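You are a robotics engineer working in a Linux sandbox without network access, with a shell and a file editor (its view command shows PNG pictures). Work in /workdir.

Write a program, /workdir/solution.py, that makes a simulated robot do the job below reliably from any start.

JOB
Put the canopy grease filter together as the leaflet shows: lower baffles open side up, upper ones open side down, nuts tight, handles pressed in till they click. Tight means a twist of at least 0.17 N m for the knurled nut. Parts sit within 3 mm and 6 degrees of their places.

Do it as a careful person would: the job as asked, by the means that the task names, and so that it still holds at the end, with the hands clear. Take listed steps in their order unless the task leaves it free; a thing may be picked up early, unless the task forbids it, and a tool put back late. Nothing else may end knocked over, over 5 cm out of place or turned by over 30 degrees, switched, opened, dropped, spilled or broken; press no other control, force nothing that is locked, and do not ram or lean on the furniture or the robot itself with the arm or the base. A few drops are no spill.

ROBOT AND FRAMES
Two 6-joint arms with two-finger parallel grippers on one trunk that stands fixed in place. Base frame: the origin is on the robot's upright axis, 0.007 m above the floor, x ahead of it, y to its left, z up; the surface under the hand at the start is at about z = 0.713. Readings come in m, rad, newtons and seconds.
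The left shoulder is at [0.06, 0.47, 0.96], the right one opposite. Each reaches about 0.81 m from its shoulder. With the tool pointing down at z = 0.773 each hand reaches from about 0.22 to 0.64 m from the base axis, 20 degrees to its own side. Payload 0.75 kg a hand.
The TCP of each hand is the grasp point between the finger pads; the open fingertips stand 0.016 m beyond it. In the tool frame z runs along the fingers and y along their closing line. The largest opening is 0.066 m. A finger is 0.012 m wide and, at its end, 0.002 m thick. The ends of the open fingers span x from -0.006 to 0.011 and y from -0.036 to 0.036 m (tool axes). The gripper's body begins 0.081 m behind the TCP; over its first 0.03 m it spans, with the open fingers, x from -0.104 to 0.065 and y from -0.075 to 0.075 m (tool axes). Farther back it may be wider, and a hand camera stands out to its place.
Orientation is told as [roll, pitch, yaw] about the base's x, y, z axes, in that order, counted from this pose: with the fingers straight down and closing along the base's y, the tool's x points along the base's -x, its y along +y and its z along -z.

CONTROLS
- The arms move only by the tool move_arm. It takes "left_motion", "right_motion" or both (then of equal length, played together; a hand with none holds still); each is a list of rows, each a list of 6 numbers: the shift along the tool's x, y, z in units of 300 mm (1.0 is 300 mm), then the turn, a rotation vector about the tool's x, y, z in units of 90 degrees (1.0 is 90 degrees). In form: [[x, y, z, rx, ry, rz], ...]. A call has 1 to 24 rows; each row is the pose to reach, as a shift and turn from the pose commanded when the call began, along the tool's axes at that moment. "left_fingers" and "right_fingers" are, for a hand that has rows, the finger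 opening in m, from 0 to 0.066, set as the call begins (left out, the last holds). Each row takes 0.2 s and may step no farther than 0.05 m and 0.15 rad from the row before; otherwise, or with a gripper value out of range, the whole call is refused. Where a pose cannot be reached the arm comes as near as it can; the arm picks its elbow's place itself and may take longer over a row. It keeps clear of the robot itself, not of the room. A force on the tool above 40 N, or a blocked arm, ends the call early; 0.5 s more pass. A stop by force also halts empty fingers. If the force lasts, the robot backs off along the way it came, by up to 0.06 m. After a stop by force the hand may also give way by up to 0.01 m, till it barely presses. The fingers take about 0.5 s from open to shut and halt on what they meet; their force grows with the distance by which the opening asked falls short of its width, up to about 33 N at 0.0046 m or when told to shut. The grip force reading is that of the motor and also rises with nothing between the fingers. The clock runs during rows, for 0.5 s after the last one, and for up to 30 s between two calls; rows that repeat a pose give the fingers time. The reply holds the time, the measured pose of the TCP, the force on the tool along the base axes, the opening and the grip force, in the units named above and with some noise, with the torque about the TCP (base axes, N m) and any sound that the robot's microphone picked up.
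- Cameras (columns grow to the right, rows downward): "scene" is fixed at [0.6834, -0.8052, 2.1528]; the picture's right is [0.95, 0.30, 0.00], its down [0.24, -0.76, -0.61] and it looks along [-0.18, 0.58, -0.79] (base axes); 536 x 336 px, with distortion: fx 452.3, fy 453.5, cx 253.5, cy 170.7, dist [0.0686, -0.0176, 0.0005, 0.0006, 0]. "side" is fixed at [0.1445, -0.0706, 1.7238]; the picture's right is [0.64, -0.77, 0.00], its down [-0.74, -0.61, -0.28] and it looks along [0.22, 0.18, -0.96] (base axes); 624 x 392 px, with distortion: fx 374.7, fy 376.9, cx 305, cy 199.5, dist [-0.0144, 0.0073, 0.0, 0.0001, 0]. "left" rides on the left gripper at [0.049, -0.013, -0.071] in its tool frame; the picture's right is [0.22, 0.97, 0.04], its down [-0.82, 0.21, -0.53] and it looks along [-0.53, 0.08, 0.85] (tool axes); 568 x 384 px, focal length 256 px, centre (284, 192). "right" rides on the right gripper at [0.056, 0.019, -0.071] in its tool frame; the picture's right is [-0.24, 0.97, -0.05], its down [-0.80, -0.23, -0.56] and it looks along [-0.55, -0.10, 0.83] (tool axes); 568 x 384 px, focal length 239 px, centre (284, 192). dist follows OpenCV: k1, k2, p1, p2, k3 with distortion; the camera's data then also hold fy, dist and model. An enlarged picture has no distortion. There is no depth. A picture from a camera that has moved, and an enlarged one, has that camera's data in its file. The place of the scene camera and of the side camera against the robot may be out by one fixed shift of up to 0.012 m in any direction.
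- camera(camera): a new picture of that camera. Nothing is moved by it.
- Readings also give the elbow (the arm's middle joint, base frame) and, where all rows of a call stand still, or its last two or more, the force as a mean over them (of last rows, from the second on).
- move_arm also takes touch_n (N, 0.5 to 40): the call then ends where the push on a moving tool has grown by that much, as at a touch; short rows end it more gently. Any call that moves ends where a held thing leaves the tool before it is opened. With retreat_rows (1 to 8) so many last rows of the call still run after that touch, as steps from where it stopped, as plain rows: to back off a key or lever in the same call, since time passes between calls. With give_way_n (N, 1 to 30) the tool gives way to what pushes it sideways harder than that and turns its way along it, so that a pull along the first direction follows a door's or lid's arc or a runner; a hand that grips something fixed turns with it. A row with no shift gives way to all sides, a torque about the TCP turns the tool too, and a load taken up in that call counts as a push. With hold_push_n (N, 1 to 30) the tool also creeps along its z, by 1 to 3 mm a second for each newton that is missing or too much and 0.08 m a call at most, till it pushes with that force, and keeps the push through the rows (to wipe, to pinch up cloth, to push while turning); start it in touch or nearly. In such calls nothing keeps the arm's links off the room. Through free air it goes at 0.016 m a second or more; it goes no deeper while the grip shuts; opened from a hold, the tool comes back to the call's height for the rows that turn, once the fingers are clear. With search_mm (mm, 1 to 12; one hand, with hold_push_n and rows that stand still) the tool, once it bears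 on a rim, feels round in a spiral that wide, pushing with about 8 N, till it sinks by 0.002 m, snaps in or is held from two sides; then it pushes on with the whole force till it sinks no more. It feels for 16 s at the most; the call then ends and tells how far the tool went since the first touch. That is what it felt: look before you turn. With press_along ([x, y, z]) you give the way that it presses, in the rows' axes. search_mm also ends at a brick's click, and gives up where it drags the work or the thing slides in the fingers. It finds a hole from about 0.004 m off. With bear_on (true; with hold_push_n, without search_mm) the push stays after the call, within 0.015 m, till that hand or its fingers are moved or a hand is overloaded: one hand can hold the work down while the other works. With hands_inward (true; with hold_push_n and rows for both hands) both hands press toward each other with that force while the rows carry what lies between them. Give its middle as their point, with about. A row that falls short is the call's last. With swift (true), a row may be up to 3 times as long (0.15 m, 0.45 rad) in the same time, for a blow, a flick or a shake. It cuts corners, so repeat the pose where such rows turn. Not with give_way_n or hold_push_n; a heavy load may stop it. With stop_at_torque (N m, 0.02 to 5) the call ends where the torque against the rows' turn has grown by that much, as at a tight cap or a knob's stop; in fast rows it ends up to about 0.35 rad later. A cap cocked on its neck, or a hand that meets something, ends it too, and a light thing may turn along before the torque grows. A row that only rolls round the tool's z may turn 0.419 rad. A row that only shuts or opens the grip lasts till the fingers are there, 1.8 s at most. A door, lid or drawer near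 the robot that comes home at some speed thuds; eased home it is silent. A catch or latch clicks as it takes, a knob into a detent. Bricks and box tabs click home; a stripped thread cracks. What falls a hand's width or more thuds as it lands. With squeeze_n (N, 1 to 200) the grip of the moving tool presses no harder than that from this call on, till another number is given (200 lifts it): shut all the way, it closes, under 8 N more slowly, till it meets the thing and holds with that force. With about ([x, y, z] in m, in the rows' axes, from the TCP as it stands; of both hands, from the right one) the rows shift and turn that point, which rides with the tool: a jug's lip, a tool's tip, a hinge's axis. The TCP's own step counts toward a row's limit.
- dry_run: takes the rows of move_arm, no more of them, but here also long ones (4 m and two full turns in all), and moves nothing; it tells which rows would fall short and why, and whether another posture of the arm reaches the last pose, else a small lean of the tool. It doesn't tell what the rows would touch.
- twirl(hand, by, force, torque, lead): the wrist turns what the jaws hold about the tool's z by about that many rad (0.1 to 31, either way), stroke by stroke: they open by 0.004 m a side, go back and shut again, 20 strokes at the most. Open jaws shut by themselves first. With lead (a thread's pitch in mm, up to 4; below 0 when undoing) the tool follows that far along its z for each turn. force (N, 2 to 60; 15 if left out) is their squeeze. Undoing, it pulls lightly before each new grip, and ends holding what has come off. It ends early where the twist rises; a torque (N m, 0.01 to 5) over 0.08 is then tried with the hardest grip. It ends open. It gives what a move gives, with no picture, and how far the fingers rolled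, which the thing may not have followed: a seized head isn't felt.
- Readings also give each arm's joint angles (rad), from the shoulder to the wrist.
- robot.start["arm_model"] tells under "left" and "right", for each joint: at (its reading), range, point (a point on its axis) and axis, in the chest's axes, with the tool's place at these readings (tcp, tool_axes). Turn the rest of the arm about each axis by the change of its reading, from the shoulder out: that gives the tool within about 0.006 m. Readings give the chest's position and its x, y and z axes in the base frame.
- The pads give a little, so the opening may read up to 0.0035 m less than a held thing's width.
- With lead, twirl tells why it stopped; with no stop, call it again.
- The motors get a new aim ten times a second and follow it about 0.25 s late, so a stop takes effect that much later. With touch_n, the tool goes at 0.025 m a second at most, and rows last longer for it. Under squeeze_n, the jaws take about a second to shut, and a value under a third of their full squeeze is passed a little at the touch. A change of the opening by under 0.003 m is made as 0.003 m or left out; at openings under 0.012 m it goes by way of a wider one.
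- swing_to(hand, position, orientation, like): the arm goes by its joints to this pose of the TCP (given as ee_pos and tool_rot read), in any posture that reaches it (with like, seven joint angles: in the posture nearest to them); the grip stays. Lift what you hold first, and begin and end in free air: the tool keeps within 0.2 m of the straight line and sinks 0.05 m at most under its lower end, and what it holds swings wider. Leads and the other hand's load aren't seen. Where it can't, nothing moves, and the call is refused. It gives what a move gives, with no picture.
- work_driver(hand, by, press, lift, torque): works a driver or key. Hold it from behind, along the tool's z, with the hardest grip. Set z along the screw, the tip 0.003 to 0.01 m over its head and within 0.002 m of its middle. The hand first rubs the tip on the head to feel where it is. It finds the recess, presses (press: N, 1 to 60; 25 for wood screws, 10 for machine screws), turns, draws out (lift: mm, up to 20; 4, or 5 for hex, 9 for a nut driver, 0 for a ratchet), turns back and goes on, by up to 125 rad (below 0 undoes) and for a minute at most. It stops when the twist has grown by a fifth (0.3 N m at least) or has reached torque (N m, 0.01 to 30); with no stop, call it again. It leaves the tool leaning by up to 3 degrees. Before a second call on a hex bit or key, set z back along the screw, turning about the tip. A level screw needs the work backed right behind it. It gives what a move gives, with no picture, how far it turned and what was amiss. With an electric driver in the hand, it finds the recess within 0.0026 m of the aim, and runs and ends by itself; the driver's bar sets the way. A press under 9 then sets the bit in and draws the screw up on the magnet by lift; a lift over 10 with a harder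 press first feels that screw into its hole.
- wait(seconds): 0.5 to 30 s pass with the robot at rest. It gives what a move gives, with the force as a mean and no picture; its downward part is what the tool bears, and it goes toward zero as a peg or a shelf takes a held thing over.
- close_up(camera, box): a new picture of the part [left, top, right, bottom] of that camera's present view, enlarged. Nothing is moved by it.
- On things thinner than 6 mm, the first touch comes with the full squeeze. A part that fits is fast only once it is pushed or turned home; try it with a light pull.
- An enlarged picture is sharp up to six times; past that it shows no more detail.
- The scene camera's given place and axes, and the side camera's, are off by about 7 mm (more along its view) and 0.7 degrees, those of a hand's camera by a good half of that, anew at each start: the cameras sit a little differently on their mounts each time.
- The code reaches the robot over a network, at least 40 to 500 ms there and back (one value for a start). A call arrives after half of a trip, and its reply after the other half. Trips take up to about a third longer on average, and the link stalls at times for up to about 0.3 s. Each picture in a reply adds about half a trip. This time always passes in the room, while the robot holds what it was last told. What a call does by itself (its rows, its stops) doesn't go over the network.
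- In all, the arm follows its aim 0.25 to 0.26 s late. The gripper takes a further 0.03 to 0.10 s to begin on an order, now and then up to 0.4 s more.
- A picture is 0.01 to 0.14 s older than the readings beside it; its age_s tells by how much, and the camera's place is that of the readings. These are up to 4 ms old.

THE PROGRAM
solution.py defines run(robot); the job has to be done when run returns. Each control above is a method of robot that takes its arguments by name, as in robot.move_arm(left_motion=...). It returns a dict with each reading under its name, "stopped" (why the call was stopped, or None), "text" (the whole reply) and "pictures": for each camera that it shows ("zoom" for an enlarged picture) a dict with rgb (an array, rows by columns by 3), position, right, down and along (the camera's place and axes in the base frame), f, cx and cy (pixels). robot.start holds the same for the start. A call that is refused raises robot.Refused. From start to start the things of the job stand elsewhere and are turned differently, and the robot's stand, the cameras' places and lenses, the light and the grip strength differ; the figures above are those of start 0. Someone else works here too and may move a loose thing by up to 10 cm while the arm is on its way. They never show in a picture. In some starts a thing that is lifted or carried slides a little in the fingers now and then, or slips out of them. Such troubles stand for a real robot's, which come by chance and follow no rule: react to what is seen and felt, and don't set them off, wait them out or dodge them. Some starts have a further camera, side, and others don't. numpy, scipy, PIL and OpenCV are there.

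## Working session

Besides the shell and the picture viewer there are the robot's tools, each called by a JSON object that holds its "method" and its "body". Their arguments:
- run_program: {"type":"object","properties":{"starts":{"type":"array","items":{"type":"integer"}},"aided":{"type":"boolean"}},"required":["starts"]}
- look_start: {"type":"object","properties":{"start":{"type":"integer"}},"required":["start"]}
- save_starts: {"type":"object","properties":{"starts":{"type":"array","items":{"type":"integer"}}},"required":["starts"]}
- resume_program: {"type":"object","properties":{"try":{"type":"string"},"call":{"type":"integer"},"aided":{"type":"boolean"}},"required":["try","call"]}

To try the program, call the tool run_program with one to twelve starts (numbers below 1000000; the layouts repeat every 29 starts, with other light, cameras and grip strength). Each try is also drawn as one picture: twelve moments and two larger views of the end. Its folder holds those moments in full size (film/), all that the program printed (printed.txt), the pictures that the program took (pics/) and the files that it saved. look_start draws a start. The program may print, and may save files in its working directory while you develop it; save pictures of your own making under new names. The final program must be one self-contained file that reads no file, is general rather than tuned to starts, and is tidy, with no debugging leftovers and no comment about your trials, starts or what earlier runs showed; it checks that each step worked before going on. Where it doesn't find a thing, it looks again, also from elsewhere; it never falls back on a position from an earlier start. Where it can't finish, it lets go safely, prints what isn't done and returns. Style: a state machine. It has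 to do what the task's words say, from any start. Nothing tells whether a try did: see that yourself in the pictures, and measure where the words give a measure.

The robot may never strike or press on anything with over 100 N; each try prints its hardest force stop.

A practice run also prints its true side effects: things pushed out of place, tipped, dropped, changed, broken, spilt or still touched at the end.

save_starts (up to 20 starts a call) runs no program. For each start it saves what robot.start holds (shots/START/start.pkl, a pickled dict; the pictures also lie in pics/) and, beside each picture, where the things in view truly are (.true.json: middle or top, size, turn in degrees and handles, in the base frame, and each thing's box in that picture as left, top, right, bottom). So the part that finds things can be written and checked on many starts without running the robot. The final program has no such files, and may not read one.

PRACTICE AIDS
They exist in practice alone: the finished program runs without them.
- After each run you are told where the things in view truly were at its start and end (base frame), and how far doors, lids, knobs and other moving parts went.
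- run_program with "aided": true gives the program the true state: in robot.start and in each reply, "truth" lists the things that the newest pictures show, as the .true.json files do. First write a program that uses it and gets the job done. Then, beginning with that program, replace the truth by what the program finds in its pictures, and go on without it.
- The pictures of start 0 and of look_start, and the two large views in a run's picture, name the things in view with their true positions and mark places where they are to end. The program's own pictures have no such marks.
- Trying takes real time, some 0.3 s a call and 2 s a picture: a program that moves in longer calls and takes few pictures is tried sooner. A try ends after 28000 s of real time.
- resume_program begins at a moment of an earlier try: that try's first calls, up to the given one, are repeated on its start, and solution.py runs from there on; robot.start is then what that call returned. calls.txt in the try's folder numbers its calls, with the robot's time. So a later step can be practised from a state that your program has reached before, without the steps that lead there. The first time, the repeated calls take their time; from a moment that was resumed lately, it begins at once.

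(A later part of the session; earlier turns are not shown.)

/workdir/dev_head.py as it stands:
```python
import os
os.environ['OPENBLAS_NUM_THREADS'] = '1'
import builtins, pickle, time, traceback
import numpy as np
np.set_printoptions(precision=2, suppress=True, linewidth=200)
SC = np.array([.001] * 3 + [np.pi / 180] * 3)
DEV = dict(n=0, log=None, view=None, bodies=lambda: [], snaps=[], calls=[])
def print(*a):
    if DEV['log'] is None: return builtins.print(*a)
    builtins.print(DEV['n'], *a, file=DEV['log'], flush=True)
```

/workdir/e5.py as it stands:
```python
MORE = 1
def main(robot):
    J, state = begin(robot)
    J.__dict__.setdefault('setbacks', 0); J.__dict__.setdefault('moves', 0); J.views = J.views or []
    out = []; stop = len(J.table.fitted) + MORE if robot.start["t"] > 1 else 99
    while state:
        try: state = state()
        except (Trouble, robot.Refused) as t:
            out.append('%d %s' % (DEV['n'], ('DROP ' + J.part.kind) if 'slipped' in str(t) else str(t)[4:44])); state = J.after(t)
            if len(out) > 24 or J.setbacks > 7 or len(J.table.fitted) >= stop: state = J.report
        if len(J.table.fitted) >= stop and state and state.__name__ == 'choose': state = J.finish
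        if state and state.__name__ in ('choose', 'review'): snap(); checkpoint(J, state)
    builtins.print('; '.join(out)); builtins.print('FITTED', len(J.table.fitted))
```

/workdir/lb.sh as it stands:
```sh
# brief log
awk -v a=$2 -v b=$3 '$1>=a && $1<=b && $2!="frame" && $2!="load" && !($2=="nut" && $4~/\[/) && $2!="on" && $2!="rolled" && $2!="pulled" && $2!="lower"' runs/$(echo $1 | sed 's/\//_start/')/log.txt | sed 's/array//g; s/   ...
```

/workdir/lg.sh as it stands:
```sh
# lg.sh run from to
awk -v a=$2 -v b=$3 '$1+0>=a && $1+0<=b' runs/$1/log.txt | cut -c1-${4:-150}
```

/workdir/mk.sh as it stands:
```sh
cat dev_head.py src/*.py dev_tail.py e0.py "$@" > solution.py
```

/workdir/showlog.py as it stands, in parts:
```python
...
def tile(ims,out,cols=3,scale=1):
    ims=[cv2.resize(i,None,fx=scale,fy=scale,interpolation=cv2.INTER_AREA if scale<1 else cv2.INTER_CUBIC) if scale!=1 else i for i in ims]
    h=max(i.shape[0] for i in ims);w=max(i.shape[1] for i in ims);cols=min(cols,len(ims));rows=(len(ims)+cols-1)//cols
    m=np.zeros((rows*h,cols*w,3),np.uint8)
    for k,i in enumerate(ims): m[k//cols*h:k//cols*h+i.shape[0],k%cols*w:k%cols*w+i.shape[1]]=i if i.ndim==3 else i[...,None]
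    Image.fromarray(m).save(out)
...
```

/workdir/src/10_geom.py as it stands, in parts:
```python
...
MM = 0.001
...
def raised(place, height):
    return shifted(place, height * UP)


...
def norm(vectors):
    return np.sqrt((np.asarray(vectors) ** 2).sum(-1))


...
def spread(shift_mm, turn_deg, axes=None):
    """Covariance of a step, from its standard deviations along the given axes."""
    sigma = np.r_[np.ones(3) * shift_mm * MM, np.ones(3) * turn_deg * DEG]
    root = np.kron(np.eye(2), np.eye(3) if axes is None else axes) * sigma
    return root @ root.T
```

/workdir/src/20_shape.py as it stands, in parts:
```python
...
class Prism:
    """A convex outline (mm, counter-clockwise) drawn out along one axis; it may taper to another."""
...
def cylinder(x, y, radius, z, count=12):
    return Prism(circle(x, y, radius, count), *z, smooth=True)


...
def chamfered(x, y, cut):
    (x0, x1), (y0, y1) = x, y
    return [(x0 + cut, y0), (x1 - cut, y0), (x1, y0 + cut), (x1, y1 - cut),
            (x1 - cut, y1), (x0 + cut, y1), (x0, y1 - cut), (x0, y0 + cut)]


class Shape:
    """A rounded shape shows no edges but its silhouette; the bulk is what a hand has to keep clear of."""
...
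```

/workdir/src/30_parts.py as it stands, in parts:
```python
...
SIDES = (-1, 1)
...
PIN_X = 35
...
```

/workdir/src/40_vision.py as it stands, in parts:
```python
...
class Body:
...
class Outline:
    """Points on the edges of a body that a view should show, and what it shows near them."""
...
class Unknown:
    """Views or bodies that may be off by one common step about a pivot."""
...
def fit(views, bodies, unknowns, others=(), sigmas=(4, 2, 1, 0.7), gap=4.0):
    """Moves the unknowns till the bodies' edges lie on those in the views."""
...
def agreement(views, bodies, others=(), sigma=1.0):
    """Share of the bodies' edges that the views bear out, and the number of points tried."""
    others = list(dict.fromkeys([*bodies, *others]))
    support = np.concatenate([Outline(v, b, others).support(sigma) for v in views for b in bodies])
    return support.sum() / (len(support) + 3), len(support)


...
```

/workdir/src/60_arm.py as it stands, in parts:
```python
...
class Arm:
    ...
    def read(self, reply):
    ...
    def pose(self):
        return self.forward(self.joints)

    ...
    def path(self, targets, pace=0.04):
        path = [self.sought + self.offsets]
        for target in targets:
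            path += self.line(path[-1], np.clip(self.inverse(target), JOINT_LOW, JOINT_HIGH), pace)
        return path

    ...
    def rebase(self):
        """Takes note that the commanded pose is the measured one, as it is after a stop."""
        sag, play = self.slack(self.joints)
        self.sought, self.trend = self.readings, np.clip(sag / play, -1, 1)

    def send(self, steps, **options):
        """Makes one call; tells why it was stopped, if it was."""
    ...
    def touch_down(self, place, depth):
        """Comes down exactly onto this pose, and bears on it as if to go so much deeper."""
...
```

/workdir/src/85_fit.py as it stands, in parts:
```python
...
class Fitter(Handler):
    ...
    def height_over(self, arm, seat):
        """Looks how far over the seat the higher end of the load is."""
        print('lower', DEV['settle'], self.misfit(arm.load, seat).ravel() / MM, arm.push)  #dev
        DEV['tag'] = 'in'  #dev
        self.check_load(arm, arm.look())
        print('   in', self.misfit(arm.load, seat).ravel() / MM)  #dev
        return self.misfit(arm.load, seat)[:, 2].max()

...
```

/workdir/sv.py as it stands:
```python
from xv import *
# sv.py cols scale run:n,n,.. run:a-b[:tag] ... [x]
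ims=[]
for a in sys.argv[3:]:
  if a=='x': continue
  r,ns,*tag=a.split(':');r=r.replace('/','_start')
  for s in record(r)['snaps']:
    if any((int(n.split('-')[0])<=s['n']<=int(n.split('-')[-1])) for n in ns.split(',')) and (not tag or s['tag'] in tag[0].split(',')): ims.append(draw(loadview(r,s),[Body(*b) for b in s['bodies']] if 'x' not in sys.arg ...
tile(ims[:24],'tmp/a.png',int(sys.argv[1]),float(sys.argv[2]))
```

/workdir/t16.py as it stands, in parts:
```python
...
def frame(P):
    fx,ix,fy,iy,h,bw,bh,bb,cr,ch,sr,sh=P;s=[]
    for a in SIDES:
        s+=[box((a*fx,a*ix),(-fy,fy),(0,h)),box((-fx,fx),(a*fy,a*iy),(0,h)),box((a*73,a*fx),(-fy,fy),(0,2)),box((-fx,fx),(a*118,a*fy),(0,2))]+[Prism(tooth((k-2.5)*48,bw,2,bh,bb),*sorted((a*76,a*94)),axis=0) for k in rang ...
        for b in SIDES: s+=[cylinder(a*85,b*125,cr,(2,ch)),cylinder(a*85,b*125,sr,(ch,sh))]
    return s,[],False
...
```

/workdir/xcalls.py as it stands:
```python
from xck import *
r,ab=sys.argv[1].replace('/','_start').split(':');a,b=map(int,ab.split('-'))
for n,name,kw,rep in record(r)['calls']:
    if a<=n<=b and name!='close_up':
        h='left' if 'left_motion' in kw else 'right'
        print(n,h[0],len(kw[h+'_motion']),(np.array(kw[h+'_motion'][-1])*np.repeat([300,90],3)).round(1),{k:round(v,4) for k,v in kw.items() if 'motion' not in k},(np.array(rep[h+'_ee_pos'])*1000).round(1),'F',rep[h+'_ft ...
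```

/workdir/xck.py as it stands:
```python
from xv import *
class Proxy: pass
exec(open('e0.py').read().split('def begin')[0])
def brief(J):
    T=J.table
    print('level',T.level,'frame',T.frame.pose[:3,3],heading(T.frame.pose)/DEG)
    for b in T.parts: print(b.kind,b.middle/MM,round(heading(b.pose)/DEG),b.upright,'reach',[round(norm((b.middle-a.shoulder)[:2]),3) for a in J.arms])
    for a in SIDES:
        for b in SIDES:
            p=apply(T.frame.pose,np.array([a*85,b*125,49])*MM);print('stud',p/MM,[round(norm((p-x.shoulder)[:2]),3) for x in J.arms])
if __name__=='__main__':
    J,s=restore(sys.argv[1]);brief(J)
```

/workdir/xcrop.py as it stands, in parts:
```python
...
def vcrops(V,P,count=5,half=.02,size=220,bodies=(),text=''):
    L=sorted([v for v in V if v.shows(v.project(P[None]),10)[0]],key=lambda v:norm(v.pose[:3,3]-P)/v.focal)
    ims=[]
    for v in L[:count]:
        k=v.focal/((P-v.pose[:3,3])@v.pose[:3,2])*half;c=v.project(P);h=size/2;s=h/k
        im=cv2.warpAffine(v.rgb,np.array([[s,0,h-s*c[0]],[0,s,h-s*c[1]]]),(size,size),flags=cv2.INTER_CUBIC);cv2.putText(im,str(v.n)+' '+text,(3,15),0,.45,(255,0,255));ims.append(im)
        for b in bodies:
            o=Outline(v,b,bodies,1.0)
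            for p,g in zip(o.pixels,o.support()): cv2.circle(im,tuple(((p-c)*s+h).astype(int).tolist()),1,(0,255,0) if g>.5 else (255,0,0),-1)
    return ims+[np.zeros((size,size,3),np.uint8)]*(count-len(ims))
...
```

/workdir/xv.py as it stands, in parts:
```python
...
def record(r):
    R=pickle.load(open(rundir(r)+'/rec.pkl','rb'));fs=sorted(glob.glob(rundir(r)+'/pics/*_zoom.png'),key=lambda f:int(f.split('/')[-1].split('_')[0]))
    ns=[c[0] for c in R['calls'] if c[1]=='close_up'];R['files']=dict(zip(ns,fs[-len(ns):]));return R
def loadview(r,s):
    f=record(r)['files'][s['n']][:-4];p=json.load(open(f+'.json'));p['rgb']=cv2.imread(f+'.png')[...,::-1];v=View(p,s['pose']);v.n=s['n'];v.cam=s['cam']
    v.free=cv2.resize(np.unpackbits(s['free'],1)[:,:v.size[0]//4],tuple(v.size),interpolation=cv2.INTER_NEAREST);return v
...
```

{"method": "resume_program", "body": {"try": "028_start8", "call": 896}}

```text
start 8: the program ran to its end; ended at 1536 s after 31 calls; force stops 0; side effects: none; picture: runs/039_start8/film.png
truly, at the start (base frame, m): 
truly, at the end (base frame, m): filter frame middle [0.4, 0.214, 0.75], turned -93.0 degrees; baffle middle [0.398, 0.166, 0.735], turned -93.0 degrees; baffle middle [0.403, 0.262, 0.735], turned 86.0 degrees; baffle middle [0.405, 0.31, 0.735], turned 86.0 degrees; baffle middle [0.395, 0.117, 0.735], turned -93.0 degrees; baffle middle [0.401, 0.213, 0.735], turned -93.0 degrees; baffle middle [0.401, 0.238, 0.754], turned 87.0 degrees; baffle middle [0.396, 0.142, 0.754], turned 87.0 degrees; baffle middle [0.404, 0.286, 0.754], turned 87.0 degrees; baffle middle [0.398, 0.19, 0.754], turned 87.0 degrees; spacer comb middle [0.485, 0.209, 0.752], turned -93.0 degrees; clamp bar middle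 [0.484, 0.209, 0.765], turned -93.0 degrees; spacer comb middle [0.315, 0.218, 0.752], turned -93.0 degrees; clamp bar middle [0.315, 0.219, 0.765], turned -93.0 degrees; filter handle middle [0.484, 0.209, 0.78], turned -93.0 degrees; filter handle middle [0.631, 0.18, 0.747], turned 85.0 degrees

FITTED 18
calls 31 real 82 cpu 2
```

{"method": "resume_program", "body": {"try": "028_start8", "call": 917}}

```text
start 8: the program ran to its end; ended at 1956 s after 242 calls; force stops 0; side effects: none; picture: runs/040_start8/film.png
truly, at the start (base frame, m): 
truly, at the end (base frame, m): filter frame middle [0.399, 0.214, 0.75], turned -93.0 degrees; baffle middle [0.397, 0.166, 0.735], turned -93.0 degrees; baffle middle [0.403, 0.262, 0.735], turned 86.0 degrees; baffle middle [0.405, 0.31, 0.735], turned 86.0 degrees; baffle middle [0.395, 0.117, 0.735], turned -93.0 degrees; baffle middle [0.4, 0.213, 0.735], turned -93.0 degrees; baffle middle [0.401, 0.238, 0.754], turned 87.0 degrees; baffle middle [0.396, 0.142, 0.754], turned 87.0 degrees; baffle middle [0.404, 0.286, 0.754], turned 87.0 degrees; baffle middle [0.398, 0.19, 0.754], turned 87.0 degrees; spacer comb middle [0.484, 0.209, 0.752], turned -93.0 degrees; clamp bar middle [0.484, 0.208, 0.765], turned -94.0 degrees; spacer comb middle [0.314, 0.219, 0.752], turned -94.0 degrees; clamp bar middle [0.315, 0.219, 0.765], turned -93.0 degrees; filter handle middle [0.484, 0.208, 0.78], turned -94.0 degrees; filter handle middle [0.58, 0.316, 0.742], turned 49.0 degrees
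2 handle is not where it was; 97 handle does not go in; 197 handle does not go in
FITTED 18
calls 242 real 839 cpu 36
```

```bash
cd /workdir && sh lb.sh 039/8 0 45 150; echo; sh lb.sh 040/8 0 250 150
```

```text
0 resume (np.float64(0.0020078784028342246), '/workdir/runs/028_start8/ck/896.pkl')
0 == fetch handles 2.74 left [0.7 0.52] [ 0. 0. 19.47] [ 0. 0.14 -0.99]
3 confirm handle 0.73 [ 0.84 2.78 -0.22 0.17 -0.39 -0.08]
10 take left handle room 15.8 (1, ([1.38, 1.8 ])) (2, ([0.69, 1.92])) w 11.0 2.9 [ 1.14 -0.01 4.82 -0.07 -0.24 -0.29]
21 in [ 1.05 -0.95 5.63 1.01 -0.95 5.81]
23 in [-0.2 -0.35 2.09 -0.17 -0.35 2.11]
24 False tip [84.61 -4.29 69.4 ] F [-8.2, 5.9, 2.8] T [0.1, 0.26, 0.05] w 0.011 33.3 roll 0.97
25 False tip [86.48 -5.4 68.73] F [-6.5, 2.8, 6.0] T [0.25, 0.5, -0.12] w 0.011 32.6 roll 0.97
26 False tip [86.62 -5.29 68.34] F [-1.9, 0.7, 13.7] T [0.13, 0.37, -0.01] w 0.011 33.2 roll 0.98
27 < move_arm snap
27 True tip [86.22 -4.9 67.45] F [-0.5, -0.6, 16.4] T [0.2, 0.44, 0.02] w 0.011 33.1 roll 0.97
31 Not done: 1 of the handles

0 resume (np.float64(0.0023382611654923667), '/workdir/runs/028_start8/ck/917.pkl')
0 == fetch handles 14.31 left [0.67 0.17] [ 0. 0. 22.28] [ 0.34 -0.34 0.88]
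2 confirm handle 0.34 [ 0.79 0.8 0.04 -0.28 -0.39 -0.02]
2 Setback: the handle is not where it was
14 review 0.13 5
14 guesses [0. 0. 0. 0. 0.65]
14 found handle [670.38 170.23 16.43] -92 [-0.08 -0.06 -1. ]
14 handle 0.65 | 0.37
14 == fetch handles 14.67 left [0.67 0.17] [ 0. 0. 22.28] [ 0.34 -0.34 0.88]
16 confirm handle 0.66 [ 0.39 -0.58 -2.26 -0.08 0.69 -0.65]
21 take left handle room 4.5 (0, ([1.02, 0.17])) (2, ([1.03, 0.27])) w 10.7 -1.8 [ 1.58 0.5 0.4 -0.07 -0.18 0.08]
23 == turn [-0. 0. -1.] [-0. -0. -0.]
23 spot 600 0.65 [0.58 0.31]
30 == fetch handles 2.74 left [0.7 0.52] [ 0. 0. 19.47] [ 0. 0.14 -0.99]
32 confirm handle 0.75 [ 0.27 2.63 0.31 -0.17 0.29 -0.3 ]
39 take left handle room 15.8 (1, ([0.3 , 1.87])) (2, ([1.85, 0.83])) w 11.0 -0.3 [-0.53 -0.52 -0.59 -0.33 0.05 -0.18]
50 in [ 2.76 -0.14 6.74 2.48 -0.14 7.11]
52 in [0.98 0.54 6.74 1.08 0.54 6.91]
54 in [1.59 0.37 6.33 1.19 0.37 6.33]
64 in [ 0.77 -1.05 6.35 0.71 -1.05 6.39]
66 in [ 1.25 -0.47 6.67 0.95 -0.47 6.64]
68 in [1.27 0.27 6.36 0.61 0.28 6.45]
78 in [ 1.91 -0.96 6.18 1.57 -0.95 6.6 ]
80 in [ 1.37 -0.6 6.32 1.42 -0.6 6.62]
82 in [ 1.18 -1.11 5.89 0.72 -1.11 6.23]
92 in [ 1.69 -1.81 6.06 1.56 -1.81 6.52]
94 in [ 2.09 -1.6 6.28 1.63 -1.6 6.58]
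96 in [ 2.35 -0.76 6.55 1.77 -0.76 6.59]
97 Setback: the handle does not go in
98 spot 600 0.28 [0.54 0.22]
114 review 0.13 5
114 follow 0.71 [-0.12 0.47 -0.23 0.13 -0.34 0.02]
114 guesses [0. 0. 0.07 0.06 0.15]
114 found handle [523.93 222.85 5.44] -98 [-0.01 1. 0.08]
114 handle 0.79 | 0.47/0.38
114 == fetch handles 8.61 left [0.52 0.22] [-35. -3.5 7.5] [ 0. -1. 0.]
117 confirm handle 0.61 [ 0.01 -0.24 -0.87 -1.48 -0.39 -0.42]
123 take left handle room 8.7 (1, ([1.59, 1.54])) (2, ([0.36, 0.03])) w 11.0 3.8 [-0.15 -0.03 0.02 0.18 0.02 0.23]
125 spot 600 3.92 [0.57 0.48]
131 == fetch handles 3.06 left [0.56 0.48] [-35. 0.3 1.11] [ 0. -0.78 -0.63]
133 confirm handle 0.63 [ 2.03 -0.68 0.22 0.05 0.08 1.02]
139 take left handle room 12.4 (0, ([1.52, 0.53])) (2, ([1.35, 0.8 ])) w 11.0 4.3 [ 1.42 -0.58 0.56 0.23 -0.23 -0.45]
150 in [ 0.66 -0.19 5.61 0.84 -0.19 6.07]
152 in [ 0.14 -0.13 5.85 0.75 -0.12 6.11]
154 in [-0.2 -0.29 5.94 0.73 -0.29 6.54]
164 in [-0.09 -1.76 8.03 0.06 -1.75 8.53]
166 in [-0.11 -1.89 8.09 0.51 -1.89 8.5 ]
168 in [-0.69 -1.58 8.07 -0.01 -1.58 8.49]
178 in [-0.13 -0.77 7.38 0.57 -0.76 7.87]
180 in [ 0.47 -0.51 6.32 1.55 -0.5 6.71]
182 in [ 0.37 -0.49 6.23 1.29 -0.49 6.69]
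192 in [ 1.33 -1.51 8.21 1.31 -1.5 9.12]
194 in [ 1.3 -1.72 8.06 1.74 -1.71 8.78]
196 in [ 0.68 -1.78 8.25 1.05 -1.77 9.02]
197 Setback: the handle does not go in
213 review 0.25 6
213 follow 0.73 [ 1.47 0.39 0.28 0.24 -0.42 -0.06]
213 guesses [0.24 0.17 0. 0. 0.2 ]
213 found handle [320.88 212.39 60.2 ] -94 [ 0.01 -0. 1. ]
213 handle 0.68/0.49 | 0.39/0.38
213 == fetch handles 0.0 left [0.32 0.21] [ 0. 0. 18.5] [ 0. 0. -1.]
215 confirm handle 0.79 [-0.73 -1.6 0.98 0.06 -0.13 -0.2 ]
221 take left handle room 15.8 (0, ([1.19, 1.9 ])) (2, ([1.05, 2.02])) w 10.7 -0.2 [-0.97 0.03 -0.44 -0.08 0.03 0.07]
232 in [ 3.31 -0.84 7.84 2.65 -0.84 8.43]
234 in [ 2.13 -0.12 7.43 2.02 -0.12 8.05]
236 in [-0.62 0.9 1.48 -0.8 0.9 1.5 ]
237 False tip [85.83 2.07 62.9 ] F [-7.2, 5.3, 6.6] T [0.04, 0.21, 0.03] w 0.0107 33.4 roll -2.11
238 < move_arm snap
238 True tip [85.8 2.79 61.2 ] F [-3.7, 3.4, 6.6] T [-0.34, -0.01, 0.01] w 0.0107 33.4 roll -2.11
242 Not done: 1 of the handles
```

```bash
cd /workdir && grep -l "search_mm" *.py runs/*/solution.py old/* -r 2>/dev/null | head; grep -l "hold_push" *.py runs/*/solution.py | head; python xcalls.py 040/8:45-55 | cut -c1-220; python sv.py 3 0.75 040/8:43-54
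```

```text
46 l 3 [-2.6  3.7  3.7 -0.   0.7 -0.5] {} [485.6 206.6 815.1] F [-8.4, 5.2, 1.2] w 10.7
47 l 2 [-2.9 -0.  -2.2  0.3 -0.5 -0.3] {} [483.7 202.2 817.4] F [-7.7, 5.2, 0.6] w 10.7
48 l 2 [ 2.5  1.7  1.  -0.3  0.  -0.2] {} [485.  203.9 817.1] F [-4.8, 2.9, 1.2] w 10.7
49 l 5 [ 1.8 -3.9 10.4  1.1  0.4  0.3] {} [485.9 204.7 812.9] F [-2.0, 1.1, 7.5] w 10.7
51 l 24 [-0.5  0.5 -5.6 -0.3 -0.2 -0. ] {} [484.5 205.6 812.8] F [-1.8, -0.7, 2.9] w 10.7
53 l 24 [ 0.8  1.  -3.2 -0.3 -0.1 -0. ] {} [484.8 205.6 812.4] F [4.5, -2.5, 5.6] w 10.7
55 l 3 [ -1.8  10.1 -26.8  -1.8  -0.9   0. ] {} [484.3 206.2 821.8] F [0.6, -0.6, -4.5] w 10.7
```

View /workdir/tmp/a.png

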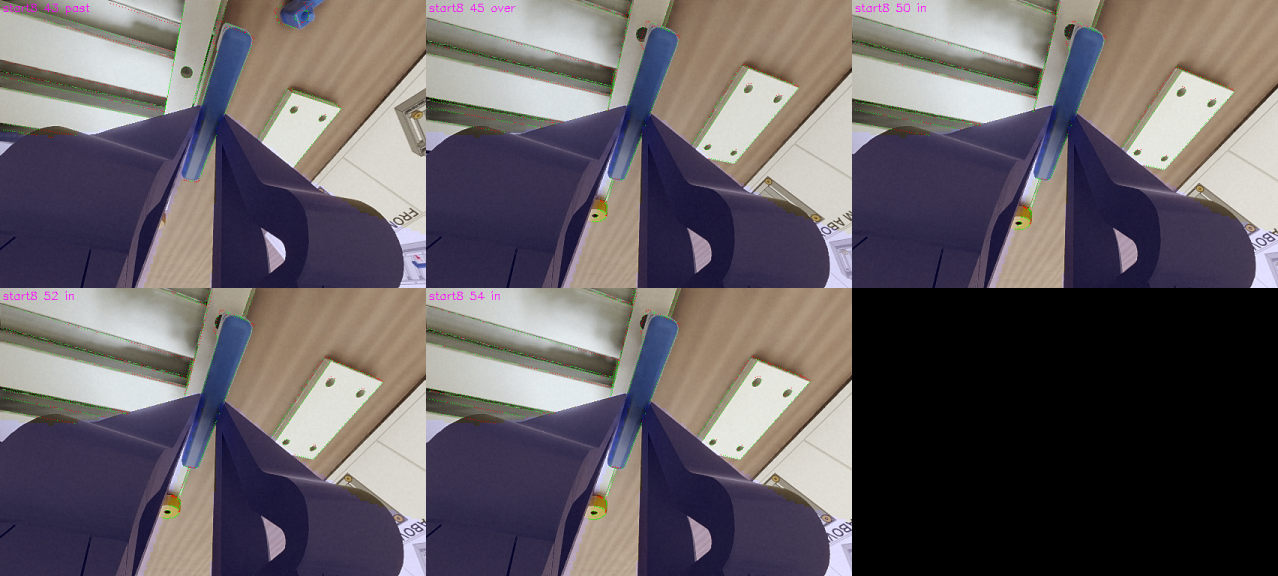

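```bash
cd /workdir && (sh lg.sh 039_start8 10 23; sh lg.sh 040_start8 39 54; sh lg.sh 040_start8 139 168) | grep -E " (load|frame) " | sed 's/array//g; s/  */ /g'; python sv.py 2 1.1 040/8:141,143,145,150,164,192
```

```text
12 load [0.64 0.6 ] 270 [-0.29 -0.95 -0.57 0.01 -0. -0.03]
14 frame 0.75 617 [-0.53 1.42 0.02 -0.17 -0.04 0.19] [-0.23 -0.46 0.11 0.02 -0.02 -0.2 ] [ 0.83 117. ]
16 load [0.64 0.64] 268 [ 0.05 -0.01 -0.34 0.01 -0.02 -0.04]
16 frame 0.71 639 [ 0.29 0. -0.22 0.04 0.08 0.25] [-0.11 -0.02 -0.07 0.01 -0. -0.2 ] [ 0.67 91. ]
21 load [0.65 0.64] 268 [ 0. 0.06 -0.17 0.01 -0.02 -0.05]
23 load [0.64 0.64] 270 [ 0.06 0.07 -0.07 0.02 -0.02 -0.06]
41 load [0.6 0.59] 258 [-0.01 -0.76 -0.17 0.04 -0.04 0.01]
43 frame 0.77 592 [-0.52 1.35 -0.1 -0.13 0.03 0.08] [-0.23 -0.41 0.15 0.01 -0.02 -0.22] [ 0.85 117. ]
45 load [0.61 0.61] 264 [ 0.23 0.54 -1.95 0.75 -0.98 -0.42]
45 frame 0.73 620 [ 0.42 0.12 -0.41 0.07 0.07 0.29] [-0.09 -0.33 -0.01 0.02 -0.01 -0.19] [ 0.76 94. ]
50 load [0.67 0.64] 262 [ 0.04 0.01 -0.06 0.02 -0.02 -0.02]
52 load [0.69 0.66] 262 [ 0.03 0.02 -0.04 0.02 -0.03 -0.01]
54 load [0.66 0.66] 260 [ 0. 0.02 0.08 0.03 -0.04 -0.03]
141 load [0.48 0.57] 220 [-0.24 -0.96 1.07 -0.48 -1.27 0.97]
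143 frame 0.77 582 [-1.09 -2.11 -0.65 -0.38 0.25 0.15] [ 0.12 0.06 -0.06 -0. 0.09 -0.03] [ 0.86 335. ]
145 load [0.44 0.4 0.35] 216 [ 0. 0.03 0.75 -0.01 -0.06 0.06]
145 frame 0.74 917 [ 0.02 0.26 -0.06 -0.03 -0.04 0.13] [-0.1 0.11 -0.14 0.04 0.05 0.02] [ 0.86 412. ]
150 load [0.48 0.43 0.38] 216 [-0.02 0.14 0.09 -0.01 -0.06 0.04]
152 load [0.47 0.4 0.35] 214 [-0.02 0.16 0.01 -0.01 -0.05 0.04]
154 load [0.5 0.44 0.39] 214 [ 0.01 0.19 -0.03 -0.01 -0. 0.03]
157 frame 0.75 575 [ 0.27 -0.31 -0.62 -0.38 0.28 -0.13] [ 0.1 0.05 -0.08 0.01 0.09 0.01] [ 0.86 338. ]
159 load [0.5 0.43 0.37] 226 [-0.09 0.13 -0.09 -0. -0.02 0.02]
159 frame 0.74 941 [-0.7 0.09 -0.09 -0.03 -0.01 0.02] [-0.02 0.16 -0.11 0.04 0.05 0.04] [ 0.87 407. ]
164 load [0.49 0.42 0.36] 218 [ 0.04 -0. 0.15 -0. -0.03 0.02]
166 load [0.47 0.41 0.36] 220 [ 0.03 0.07 0.1 -0.01 -0.04 0.03]
168 load [0.47 0.4 0.34] 220 [ 0.01 0.04 -0. -0. -0.02 0.02]
```

View /workdir/tmp/a.png

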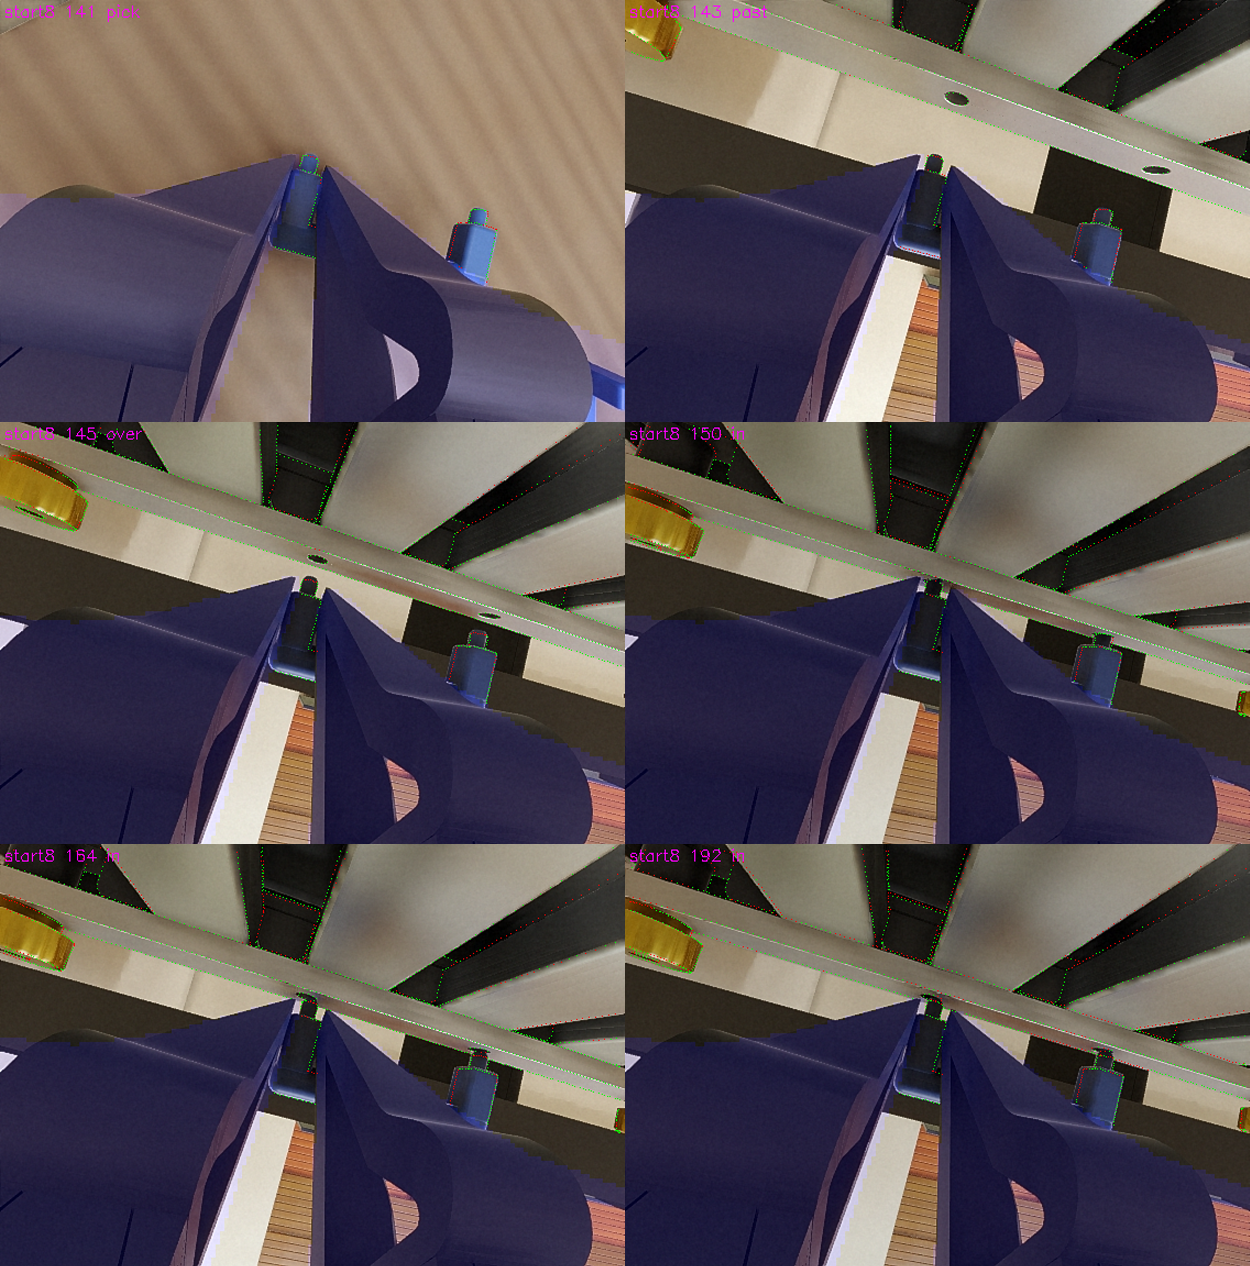

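```bash
cd /workdir && ls runs/040_start8/ck; tail -2 runs/040_start8/calls.txt; cat > e10.py <<'EOF'
def find_holes(self, arm, seat, step):
    touch = self.table.frame.pose @ raised(seat, step.entry - MM) @ arm.grasp
    arm.touch_down(touch, 2 * MM)
    self.height_over(arm, seat)
    s = arm.send([np.zeros(6)] * 3, hold_push_n=8, search_mm=6)
    print(arm.reply['text'][:600]); print(s, arm.reply['t'])
    arm.rebase()
    h = self.height_over(arm, seat)
    return h < 4.5 * MM
Fitter.find_holes = find_holes
EOF
sh mk.sh e5.py e10.py; ls /workdir/runs/040_start8/ck/{947,1048}.pkl > resume.txt
```

```text
1020.pkl
1031.pkl
1048.pkl
1118.pkl
1130.pkl
921.pkl
931.pkl
947.pkl
1158 1952.7 s move_arm
1159 1956.2 s move_arm
```

{"method": "resume_program", "body": {"try": "040_start8", "call": 947}}

```text
start 8: the program ran to its end; ended at 1668 s after 43 calls; force stops 0; side effects: none; picture: runs/041_start8/film.png
truly, at the start (base frame, m): 
truly, at the end (base frame, m): filter frame middle [0.398, 0.214, 0.75], turned -93.0 degrees; baffle middle [0.396, 0.166, 0.735], turned -93.0 degrees; baffle middle [0.402, 0.262, 0.735], turned 86.0 degrees; baffle middle [0.404, 0.31, 0.735], turned 86.0 degrees; baffle middle [0.393, 0.117, 0.735], turned -93.0 degrees; baffle middle [0.399, 0.213, 0.735], turned -93.0 degrees; baffle middle [0.399, 0.238, 0.754], turned 87.0 degrees; baffle middle [0.394, 0.142, 0.754], turned 87.0 degrees; baffle middle [0.403, 0.286, 0.754], turned 87.0 degrees; baffle middle [0.396, 0.19, 0.754], turned 87.0 degrees; spacer comb middle [0.483, 0.209, 0.752], turned -93.0 degrees; clamp bar middle [0.483, 0.208, 0.765], turned -94.0 degrees; spacer comb middle [0.313, 0.219, 0.752], turned -94.0 degrees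; clamp bar middle [0.314, 0.219, 0.765], turned -93.0 degrees; filter handle middle [0.483, 0.208, 0.78], turned -94.0 degrees; filter handle middle [0.58, 0.316, 0.742], turned 49.0 degrees

FITTED 18
calls 43 real 242 cpu 1
```

{"method": "resume_program", "body": {"try": "040_start8", "call": 1048}}

```text
start 8: the program ran to its end; ended at 2565 s after 395 calls; force stops 0; side effects: gf handle2 is still touched; picture: runs/042_start8/film.png
truly, at the start (base frame, m): 
truly, at the end (base frame, m): filter frame middle [0.348, 0.215, 0.75], turned -102.0 degrees; baffle middle [0.339, 0.168, 0.735], turned -101.0 degrees; baffle middle [0.358, 0.262, 0.735], turned 78.0 degrees; baffle middle [0.368, 0.309, 0.735], turned 78.0 degrees; baffle middle [0.33, 0.12, 0.735], turned -101.0 degrees; baffle middle [0.349, 0.214, 0.735], turned -102.0 degrees; baffle middle [0.353, 0.239, 0.754], turned 79.0 degrees; baffle middle [0.334, 0.144, 0.754], turned 79.0 degrees; baffle middle [0.363, 0.286, 0.754], turned 79.0 degrees; baffle middle [0.343, 0.192, 0.754], turned 79.0 degrees; spacer comb middle [0.432, 0.198, 0.752], turned -102.0 degrees; clamp bar middle [0.431, 0.198, 0.765], turned -102.0 degrees; spacer comb middle [0.265, 0.232, 0.752], turned -102.0 degrees; clamp bar middle [0.266, 0.232, 0.765], turned -102.0 degrees; filter handle middle [0.219, 0.24, 0.73], turned 73.0 degrees; filter handle middle [0.264, 0.232, 0.795], turned 78.0 degrees
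2 handle is not where it was; 29 handle is not where it was; 47 handle is not where it was; 140 handle does not go in; 244 handle does not go in; 395 handle does not go in
FITTED 17
calls 395 real 1448 cpu 90
```

```bash
cd /workdir && grep -v -E "^(left_|right_|chest|t:|[0-9]+ (load|frame))" runs/041_start8/log.txt | cut -c1-420 | head -24; echo;  grep -v -E "^(left_|right_|chest|t:|[0-9]+ (load|frame|lower))" runs/042_start8/log.txt | cut -c1-260 | head -48
```

```text
0 resume (np.float64(0.002081083483591085), '/workdir/runs/040_start8/ck/947.pkl')
0 == fetch handles 2.74 left [0.7  0.52] [ 0.    0.   19.47] [ 0.    0.14 -0.99]
2 confirm handle 0.73 [ 0.58  3.04  0.05  0.15 -0.3  -0.22]
8 take left handle room 15.8 (2, array([0.25, 1.83])) (1, array([0.75, 0.3 ])) w 11.0 3.7 [ 0.66  0.32 -1.16 -0.09 -0.22 -0.14]
18 lower [-1.06  5.39 -3.73 -0.94 -0.25 -0.85] [ 0.43 -0.81  6.36  0.3  -0.81  6.48] 3.3
19    in [ 0.93 -1.03  6.19  0.8  -1.03  6.44]
20 t: 1629.0
20 None 1629.0
20 lower [-1.06  5.39 -3.73 -0.94 -0.25 -0.85] [-5.37 -0.69  0.97 -4.6  -0.68 -0.05] 6.9
21    in [-4.62 -1.53  3.5  -4.38 -1.52  4.69]
31 lower [ 3.05  3.39 -4.14 -1.12 -1.93  0.92] [ 0.98 -1.14  6.53  1.21 -1.14  6.75] 5.2
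32    in [ 1.68 -1.37  6.4   1.85 -1.37  6.82]
33   < move_arm stopped in row 3 (left hand): it sank and bears again, or is held from two  
33 t: 1653.4
33 stopped in row 3 (left hand): it sank and bears again, or is held from two sides; the commanded pose is now the measured one 1653.4
33 lower [ 3.05  3.39 -4.14 -1.12 -1.93  0.92] [-2.81  0.2  -0.88 -4.25  0.21 -0.92] 4.7
34    in [-2.42 -0.36 -0.97 -3.85 -0.32  1.17]
35 False tip [81.89 -2.89 64.07] F [-1.3, 0.9, 5.3] T [0.21, 0.39, 0.12] w 0.0107 33.0 roll 0.97
36 False tip [82.12 -2.97 64.17] F [-3.6, 2.0, 6.3] T [0.2, 0.44, 0.08] w 0.0107 33.5 roll 0.97
37 False tip [82.47 -3.25 63.98] F [-3.4, 1.3, 9.8] T [0.26, 0.56, 0.07] w 0.011 33.1 roll 0.96
38 False tip [83.   -3.72 63.2 ] F [-4.0, 2.0, 15.2] T [0.3, 0.65, 0.09] w 0.011 33.2 roll 0.96
39   < move_arm  snap
39 True tip [83.33 -3.58 62.91] F [-4.1, 2.6, 16.3] T [0.27, 0.63, 0.15] w 0.011 32.7 roll 0.96
43 Not done: 1 of the handles

0 resume (np.float64(0.0840364548233772), '/workdir/runs/040_start8/ck/947.pkl')
0 == fetch handles 2.74 left [0.7  0.52] [ 0.    0.   19.47] [ 0.    0.14 -0.99]
2 confirm handle 0.0 [0. 0. 0. 0. 0. 0.]
2 Setback: the handle is not where it was
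12 review 0.13 5
12 follow 0.79 [-1.86  1.05 -0.82 -0.04  0.01  0.05]
12 guesses [0. 0. 0. 0. 0.]
12 handle 0.37/0.35 | 0.33/0.33
27 review 0.25 11
27 follow 0.8 [ 0.16  0.11 -0.65 -0.02 -0.04 -0.01]
27 confirm handle 0.58 [ 4.53  4.54 -0.13 -0.   -0.02 -2.9 ]
27 guesses [0. 0. 0. 0. 0.]
27 found handle [556.99 248.84   3.26] -67 [-0.01  1.    0.05]
27 handle 0.80 | 0.58/0.39
27 == fetch handles 7.0 left [0.56 0.25] [ 0.  -4.  22.5] [ 0. -1.  0.]
29 confirm handle 0.0 [0. 0. 0. 0. 0. 0.]
29 Setback: the handle is not where it was
44 review 0.25 6
44 follow 0.73 [ 0.65 -0.04 -0.62  0.1  -0.12  0.17]
44 guesses [0.   0.   0.   0.01 0.7 ]
44 found handle [557.25 249.85   4.41] -67 [-0.    1.    0.08]
44 handle 0.72 | 0.45/0.45
44 == fetch handles 7.0 left [0.56 0.25] [ 0.  -4.  22.5] [ 0. -1.  0.]
47 confirm handle 0.0 [0. 0. 0. 0. 0. 0.]
47 Setback: the handle is not where it was
61 review 0.25 6
61 follow 0.82 [-0.65  0.38 -0.78 -0.06 -0.06 -0.13]
61 guesses [0.   0.   0.   0.   0.76]
61 found handle [555.57 249.01   2.53] -67 [ 0.02  0.99 -0.14]
61 handle 0.88 | 0.62/0.42
61 == fetch handles 8.5 left [0.56 0.25] [10.   -3.13 22.5 ] [-0.17 -0.98 -0.  ]
65 confirm handle 0.58 [1.86 0.47 2.36 1.97 1.01 0.17]
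74 take left handle room 14.2 (5, array([1.78, 0.66])) (1, array([0.61, 1.1 ])) w 11.0 1.5 [-0.69 -0.08  0.9  -0.11 -0.19  0.22]
76 spot 600 3.88 [0.57 0.41]
81 == fetch handles 3.21 left [0.56 0.42] [35.    0.3   1.11] [ 0.   -0.78 -0.63]
83 confirm handle 0.64 [-1.51 -1.65 -0.23  0.03  0.    0.65]
88 take left handle room 11.9 (0, array([1.58, 0.29])) (2, array([0.6 , 0.21])) w 10.7 0.4 [ 0.95  0.54  0.22  0.22 -0.21  0.18]
101    in [ 0.38 -0.23  5.93  0.66 -0.23  6.17]
102   < move_arm stopped in row 3 (left hand): it sank and bears again, or is held from two  
102 t: 1948.3
102 stopped in row 3 (left hand): it sank and bears again, or is held from two sides; the commanded pose is now the measured one 1948.3
103    in [-5.71  1.27  7.77 -6.1   1.29  6.3 ]
113    in [ 0.58 -0.64  6.19  0.96 -0.64  6.31]
114   < move_arm stopped in row 3 (left hand): it sank and bears again, or is held from two  
114 t: 1975.8
114 stopped in row 3 (left hand): it sank and bears again, or is held from two sides; the commanded pose is now the measured one 1975.8
115    in [ -8.7    0.95   3.9  -10.3    1.02   6.71]
125    in [ 0.29 -1.51  8.97 -0.55 -1.5   7.69]
```

```bash
cd /workdir && cat > xh.py <<'EOF'
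import glob,re,sys
kind=sys.argv[2] if len(sys.argv)>2 else 'handles'
for d in sorted(glob.glob('runs/'+sys.argv[1])):
    try: L=open(d+'/log.txt').read().split('\n')
    except: continue
    cur=None;out=[]
    for l in L:
        w=l.split()
        if len(w)<2: continue
        if w[1]=='==':
            cur=None
            if w[2]=='fetch' and kind in l: cur=[w[0],re.sub(' +',' ',l[l.index(']')+1:]),'left' in l,[],[]];out.append(cur)
        elif cur and w[1]=='in': v=list(map(float,re.findall(r'-?\d+\.\d*',l)));cur[3].append('%.1f,%.1f,%.1f'%((v[0]+v[3])/2,v[1],max(v[2],v[5])))
        elif cur and w[1]=='load': cur[4].append(float(re.findall(r'-?\d+\.\d*',l)[0]))
    for c in out:
        if c[3]: print(d[5:],c[0],c[1],'L' if c[2] else 'R',len(c[3]),c[3][-1],c[4][-1])
EOF
python xh.py '0[0-3]*'; python sv.py 3 0.75 042/8:29,47,65
```

```text
026_start10 153  [ 0. 0. 19.37] [ 0.17 -0. -0.98] L 1 0.0,-0.3,3.9 0.74
026_start10 178  [ 0. 0. 19.37] [-0.17 0. -0.98] L 1 1.0,-0.4,3.4 0.76
027_start7 199  [-35. -1. 1.11] [ 0. -0.78 -0.63] L 3 -0.0,-0.6,5.5 0.34
027_start7 253  [ 0. 0. 18.5] [ 0. 0. -1.] L 12 -0.5,-1.0,6.9 0.76
027_start7 336  [ 0. 0. 18.5] [ 0. 0. -1.] L 2 0.5,0.2,3.5 0.7
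028_start15 1030  [35. 0.3 1.11] [ 0. -0.78 -0.63] L 1 1.4,-0.6,4.0 0.39
028_start15 1065  [ 0. 0. 19.37] [ 0.17 0. -0.98] L 3 -0.6,-0.6,4.6 0.67
028_start4 1102  [ 0. 0. 18.5] [ 0. 0. -1.] L 3 0.2,-1.2,3.1 0.66
028_start4 1151  [35. 0.3 1.11] [ 0. -0.78 -0.63] L 2 0.2,-0.1,4.7 0.37
028_start8 917  [ 0. 0. 19.47] [ 0. 0.14 -0.99] L 1 0.7,0.4,5.6 0.62
028_start8 982  [-35. 0.3 1.11] [ 0. -0.78 -0.63] L 5 0.5,0.8,5.4 0.53
039_start8 0  [ 0. 0. 19.47] [ 0. 0.14 -0.99] L 2 -0.2,-0.3,2.1 0.64
```

View /workdir/tmp/a.png

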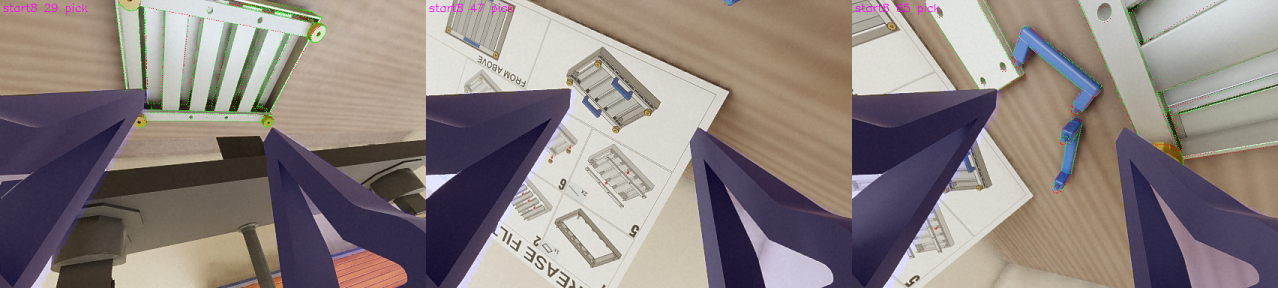

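```bash
cd /workdir && python xh.py '02[48]*' combs | awk '{printf "%s ", $(NF-2)}'; echo; python xh.py '02[48]*' strips | awk '{printf "%s ", $(NF-2)}'; cat > /tmp/c.py <<'EOF'
import sys; sys.path.insert(0,'.')
from xcrop import *
ims=[]
for r,ns in (('040_start8',(141,145)),('028_start4',range(1160,1166)),('028_start15',range(1038,1044))):
    for s in [s for s in record(r)['snaps'] if s['n'] in ns][::1 if r[1]=='4' else 2][:2]:
            v=loadview(r,s);nuts=[Body(*b) for b in s['bodies'] if b[0]=='handle']
            b=min(nuts,key=lambda b:norm(b.middle-v.pose[:3,3]))
            ims+=[vcrops([v],b.middle,1,.048,640,[b])[0][120:520]]
tile(ims,'tmp/a.png',2,1)
EOF
python /tmp/c.py
```

```text
3 2 10 9 1 3 1 1 1 1 3 1 1 1 3 1 2 1 2 2 4 1 1 1 1 1 1 5 2 3 
2 7 2 1 1 1 1 1 1 1 2 1 1 1 2 1 1 2 5 1 2 1 1 4 1 1 4 
```

View /workdir/tmp/a.png

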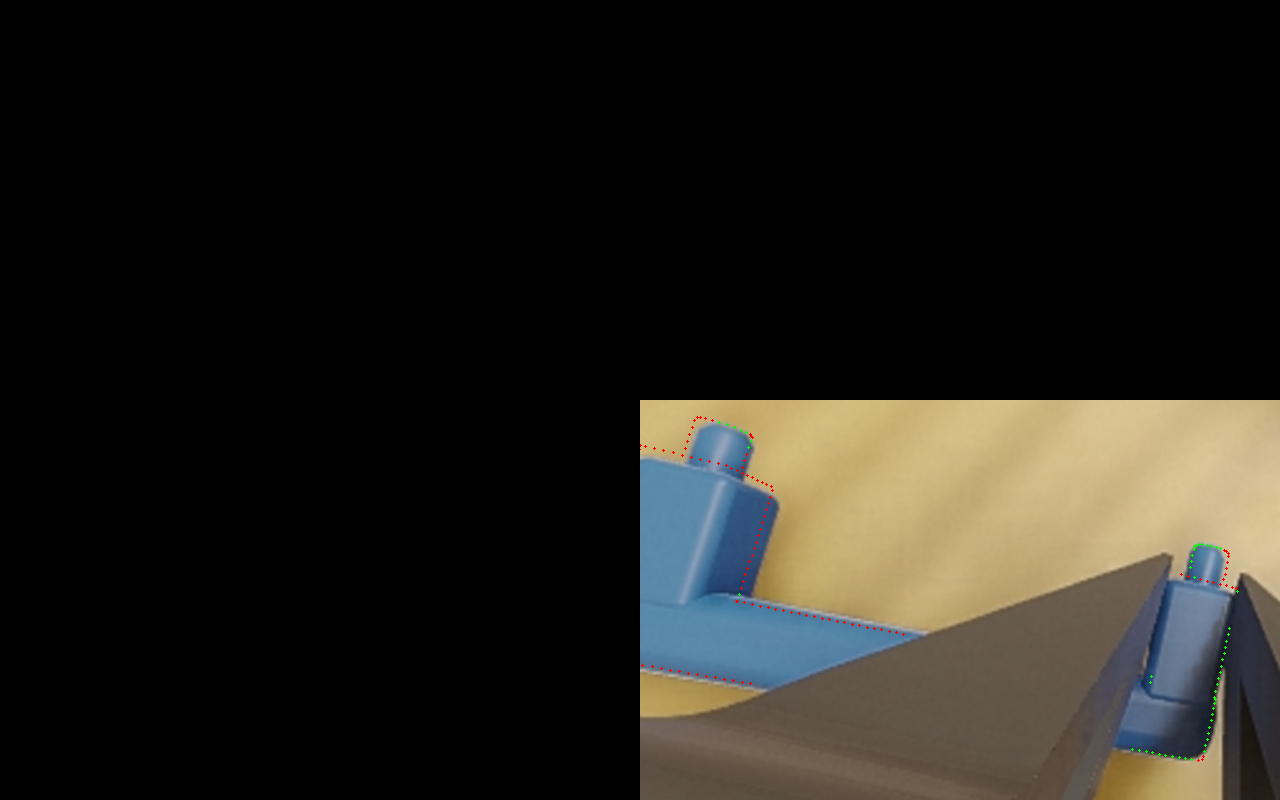

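```bash
cd /workdir && sed -i 's/if v.shows(v.project(P\[None\]),10)\[0\]\]/if len(V)==1 or v.shows(v.project(P[None]),10)[0]]/' xcrop.py && cat > xhd.py <<'EOF'
from xcrop import *
V=[]
for r,lo in (('040_start8',30),('028_start4',1100),('028_start15',1030),('027_start7',190),('026_start10',150),('034_start4',0),('033_start2',0)):
    last=None
    for s in record(r)['snaps']:
        hs=[Body(*b) for b in s['bodies'] if b[0]=='handle']
        if s['n']<lo or not hs or s['tag'] not in ('pick','put'): continue
        b=min(hs,key=lambda b:norm(b.middle-s['pose'][:3,3]))
        if norm(b.middle-s['pose'][:3,3])<.15:
            v=loadview(r,s);v.r=r
            if len(Outline(v,b))>60: V.append((v,b.pose))
def mk(w=5,z0=17.5,z1=27.5,L=40.2,px=5,py=5,r=2.9,pl=6,cb=1.2,cp=.4):
    bar = Prism(chamfered((-w, w), (z0, z1), cb), -L, L, axis=0)
    posts = [Prism(chamfered((a * PIN_X - px, a * PIN_X + px), (-py, py), cp), 0, z0+cb+.3) for a in SIDES]
    pins = [cylinder(a * PIN_X, 0, r, (-pl, 0)) for a in SIDES]
    return Shape([bar, *posts, *pins], spacing=MM, rounded=True)
def score(k,keep=False):
    S=mk(**k);o=[]
    for i,(v,p) in enumerate(V):
        b=Body('handle',p,S);u=Unknown(b,spread(2,2),b.middle);fit([v],[b],[u],sigmas=(4,2,1) if keep else (1.5,.8),gap=4);o.append(agreement([v],[b],sigma=.8)[0])
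        if keep: V[i]=(v,b.pose)
    return np.mean(o)
if __name__=='__main__':
  k=dict(w=5.5,z0=17.5,z1=28.5,L=40.5,px=5.5,py=5.5,r=3,pl=6,cb=1.2,cp=.6)
  print(len(V),score({},1),score(k,1),score(k,1))
  for d in (.4,.3,.2,.1):
    score(k,1);best=score(k)
    for n in k:
        for s in (d,-d):
            q=dict(k);q[n]+=s
            if q[n]<=.05: continue
            x=score(q)
            if x>best: best,k=x,q;break
    print({n:round(v,2) for n,v in k.items()},best)
  S=mk(**k);tile([vcrops([v],Body('handle',p,S).middle,1,.055,420,[Body('handle',p,S)],v.r)[0] for v,p in V[::len(V)//9][:9]],'tmp/a.png',3,1)
EOF
time python xhd.py
```

```text
41 0.6007225288296811 0.7103844700402471 0.7329911065362766
{'w': 5.5, 'z0': 17.1, 'z1': 28.1, 'L': 40.5, 'px': 5.9, 'py': 5.5, 'r': 2.6, 'pl': 5.6, 'cb': 1.6, 'cp': 1.0} 0.7758586602894565
{'w': 5.5, 'z0': 16.8, 'z1': 28.1, 'L': 40.2, 'px': 5.9, 'py': 5.5, 'r': 2.6, 'pl': 5.9, 'cb': 1.6, 'cp': 1.0} 0.7894234809537857
{'w': 5.5, 'z0': 16.6, 'z1': 27.9, 'L': 40.2, 'px': 5.9, 'py': 5.5, 'r': 2.8, 'pl': 6.1, 'cb': 1.6, 'cp': 0.8} 0.8032790994119919
{'w': 5.5, 'z0': 16.6, 'z1': 28.0, 'L': 40.2, 'px': 5.9, 'py': 5.5, 'r': 2.8, 'pl': 6.1, 'cb': 1.6, 'cp': 0.8} 0.8061573057773664
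real	0m12.376s
user	0m12.199s
sys	0m0.080s
```

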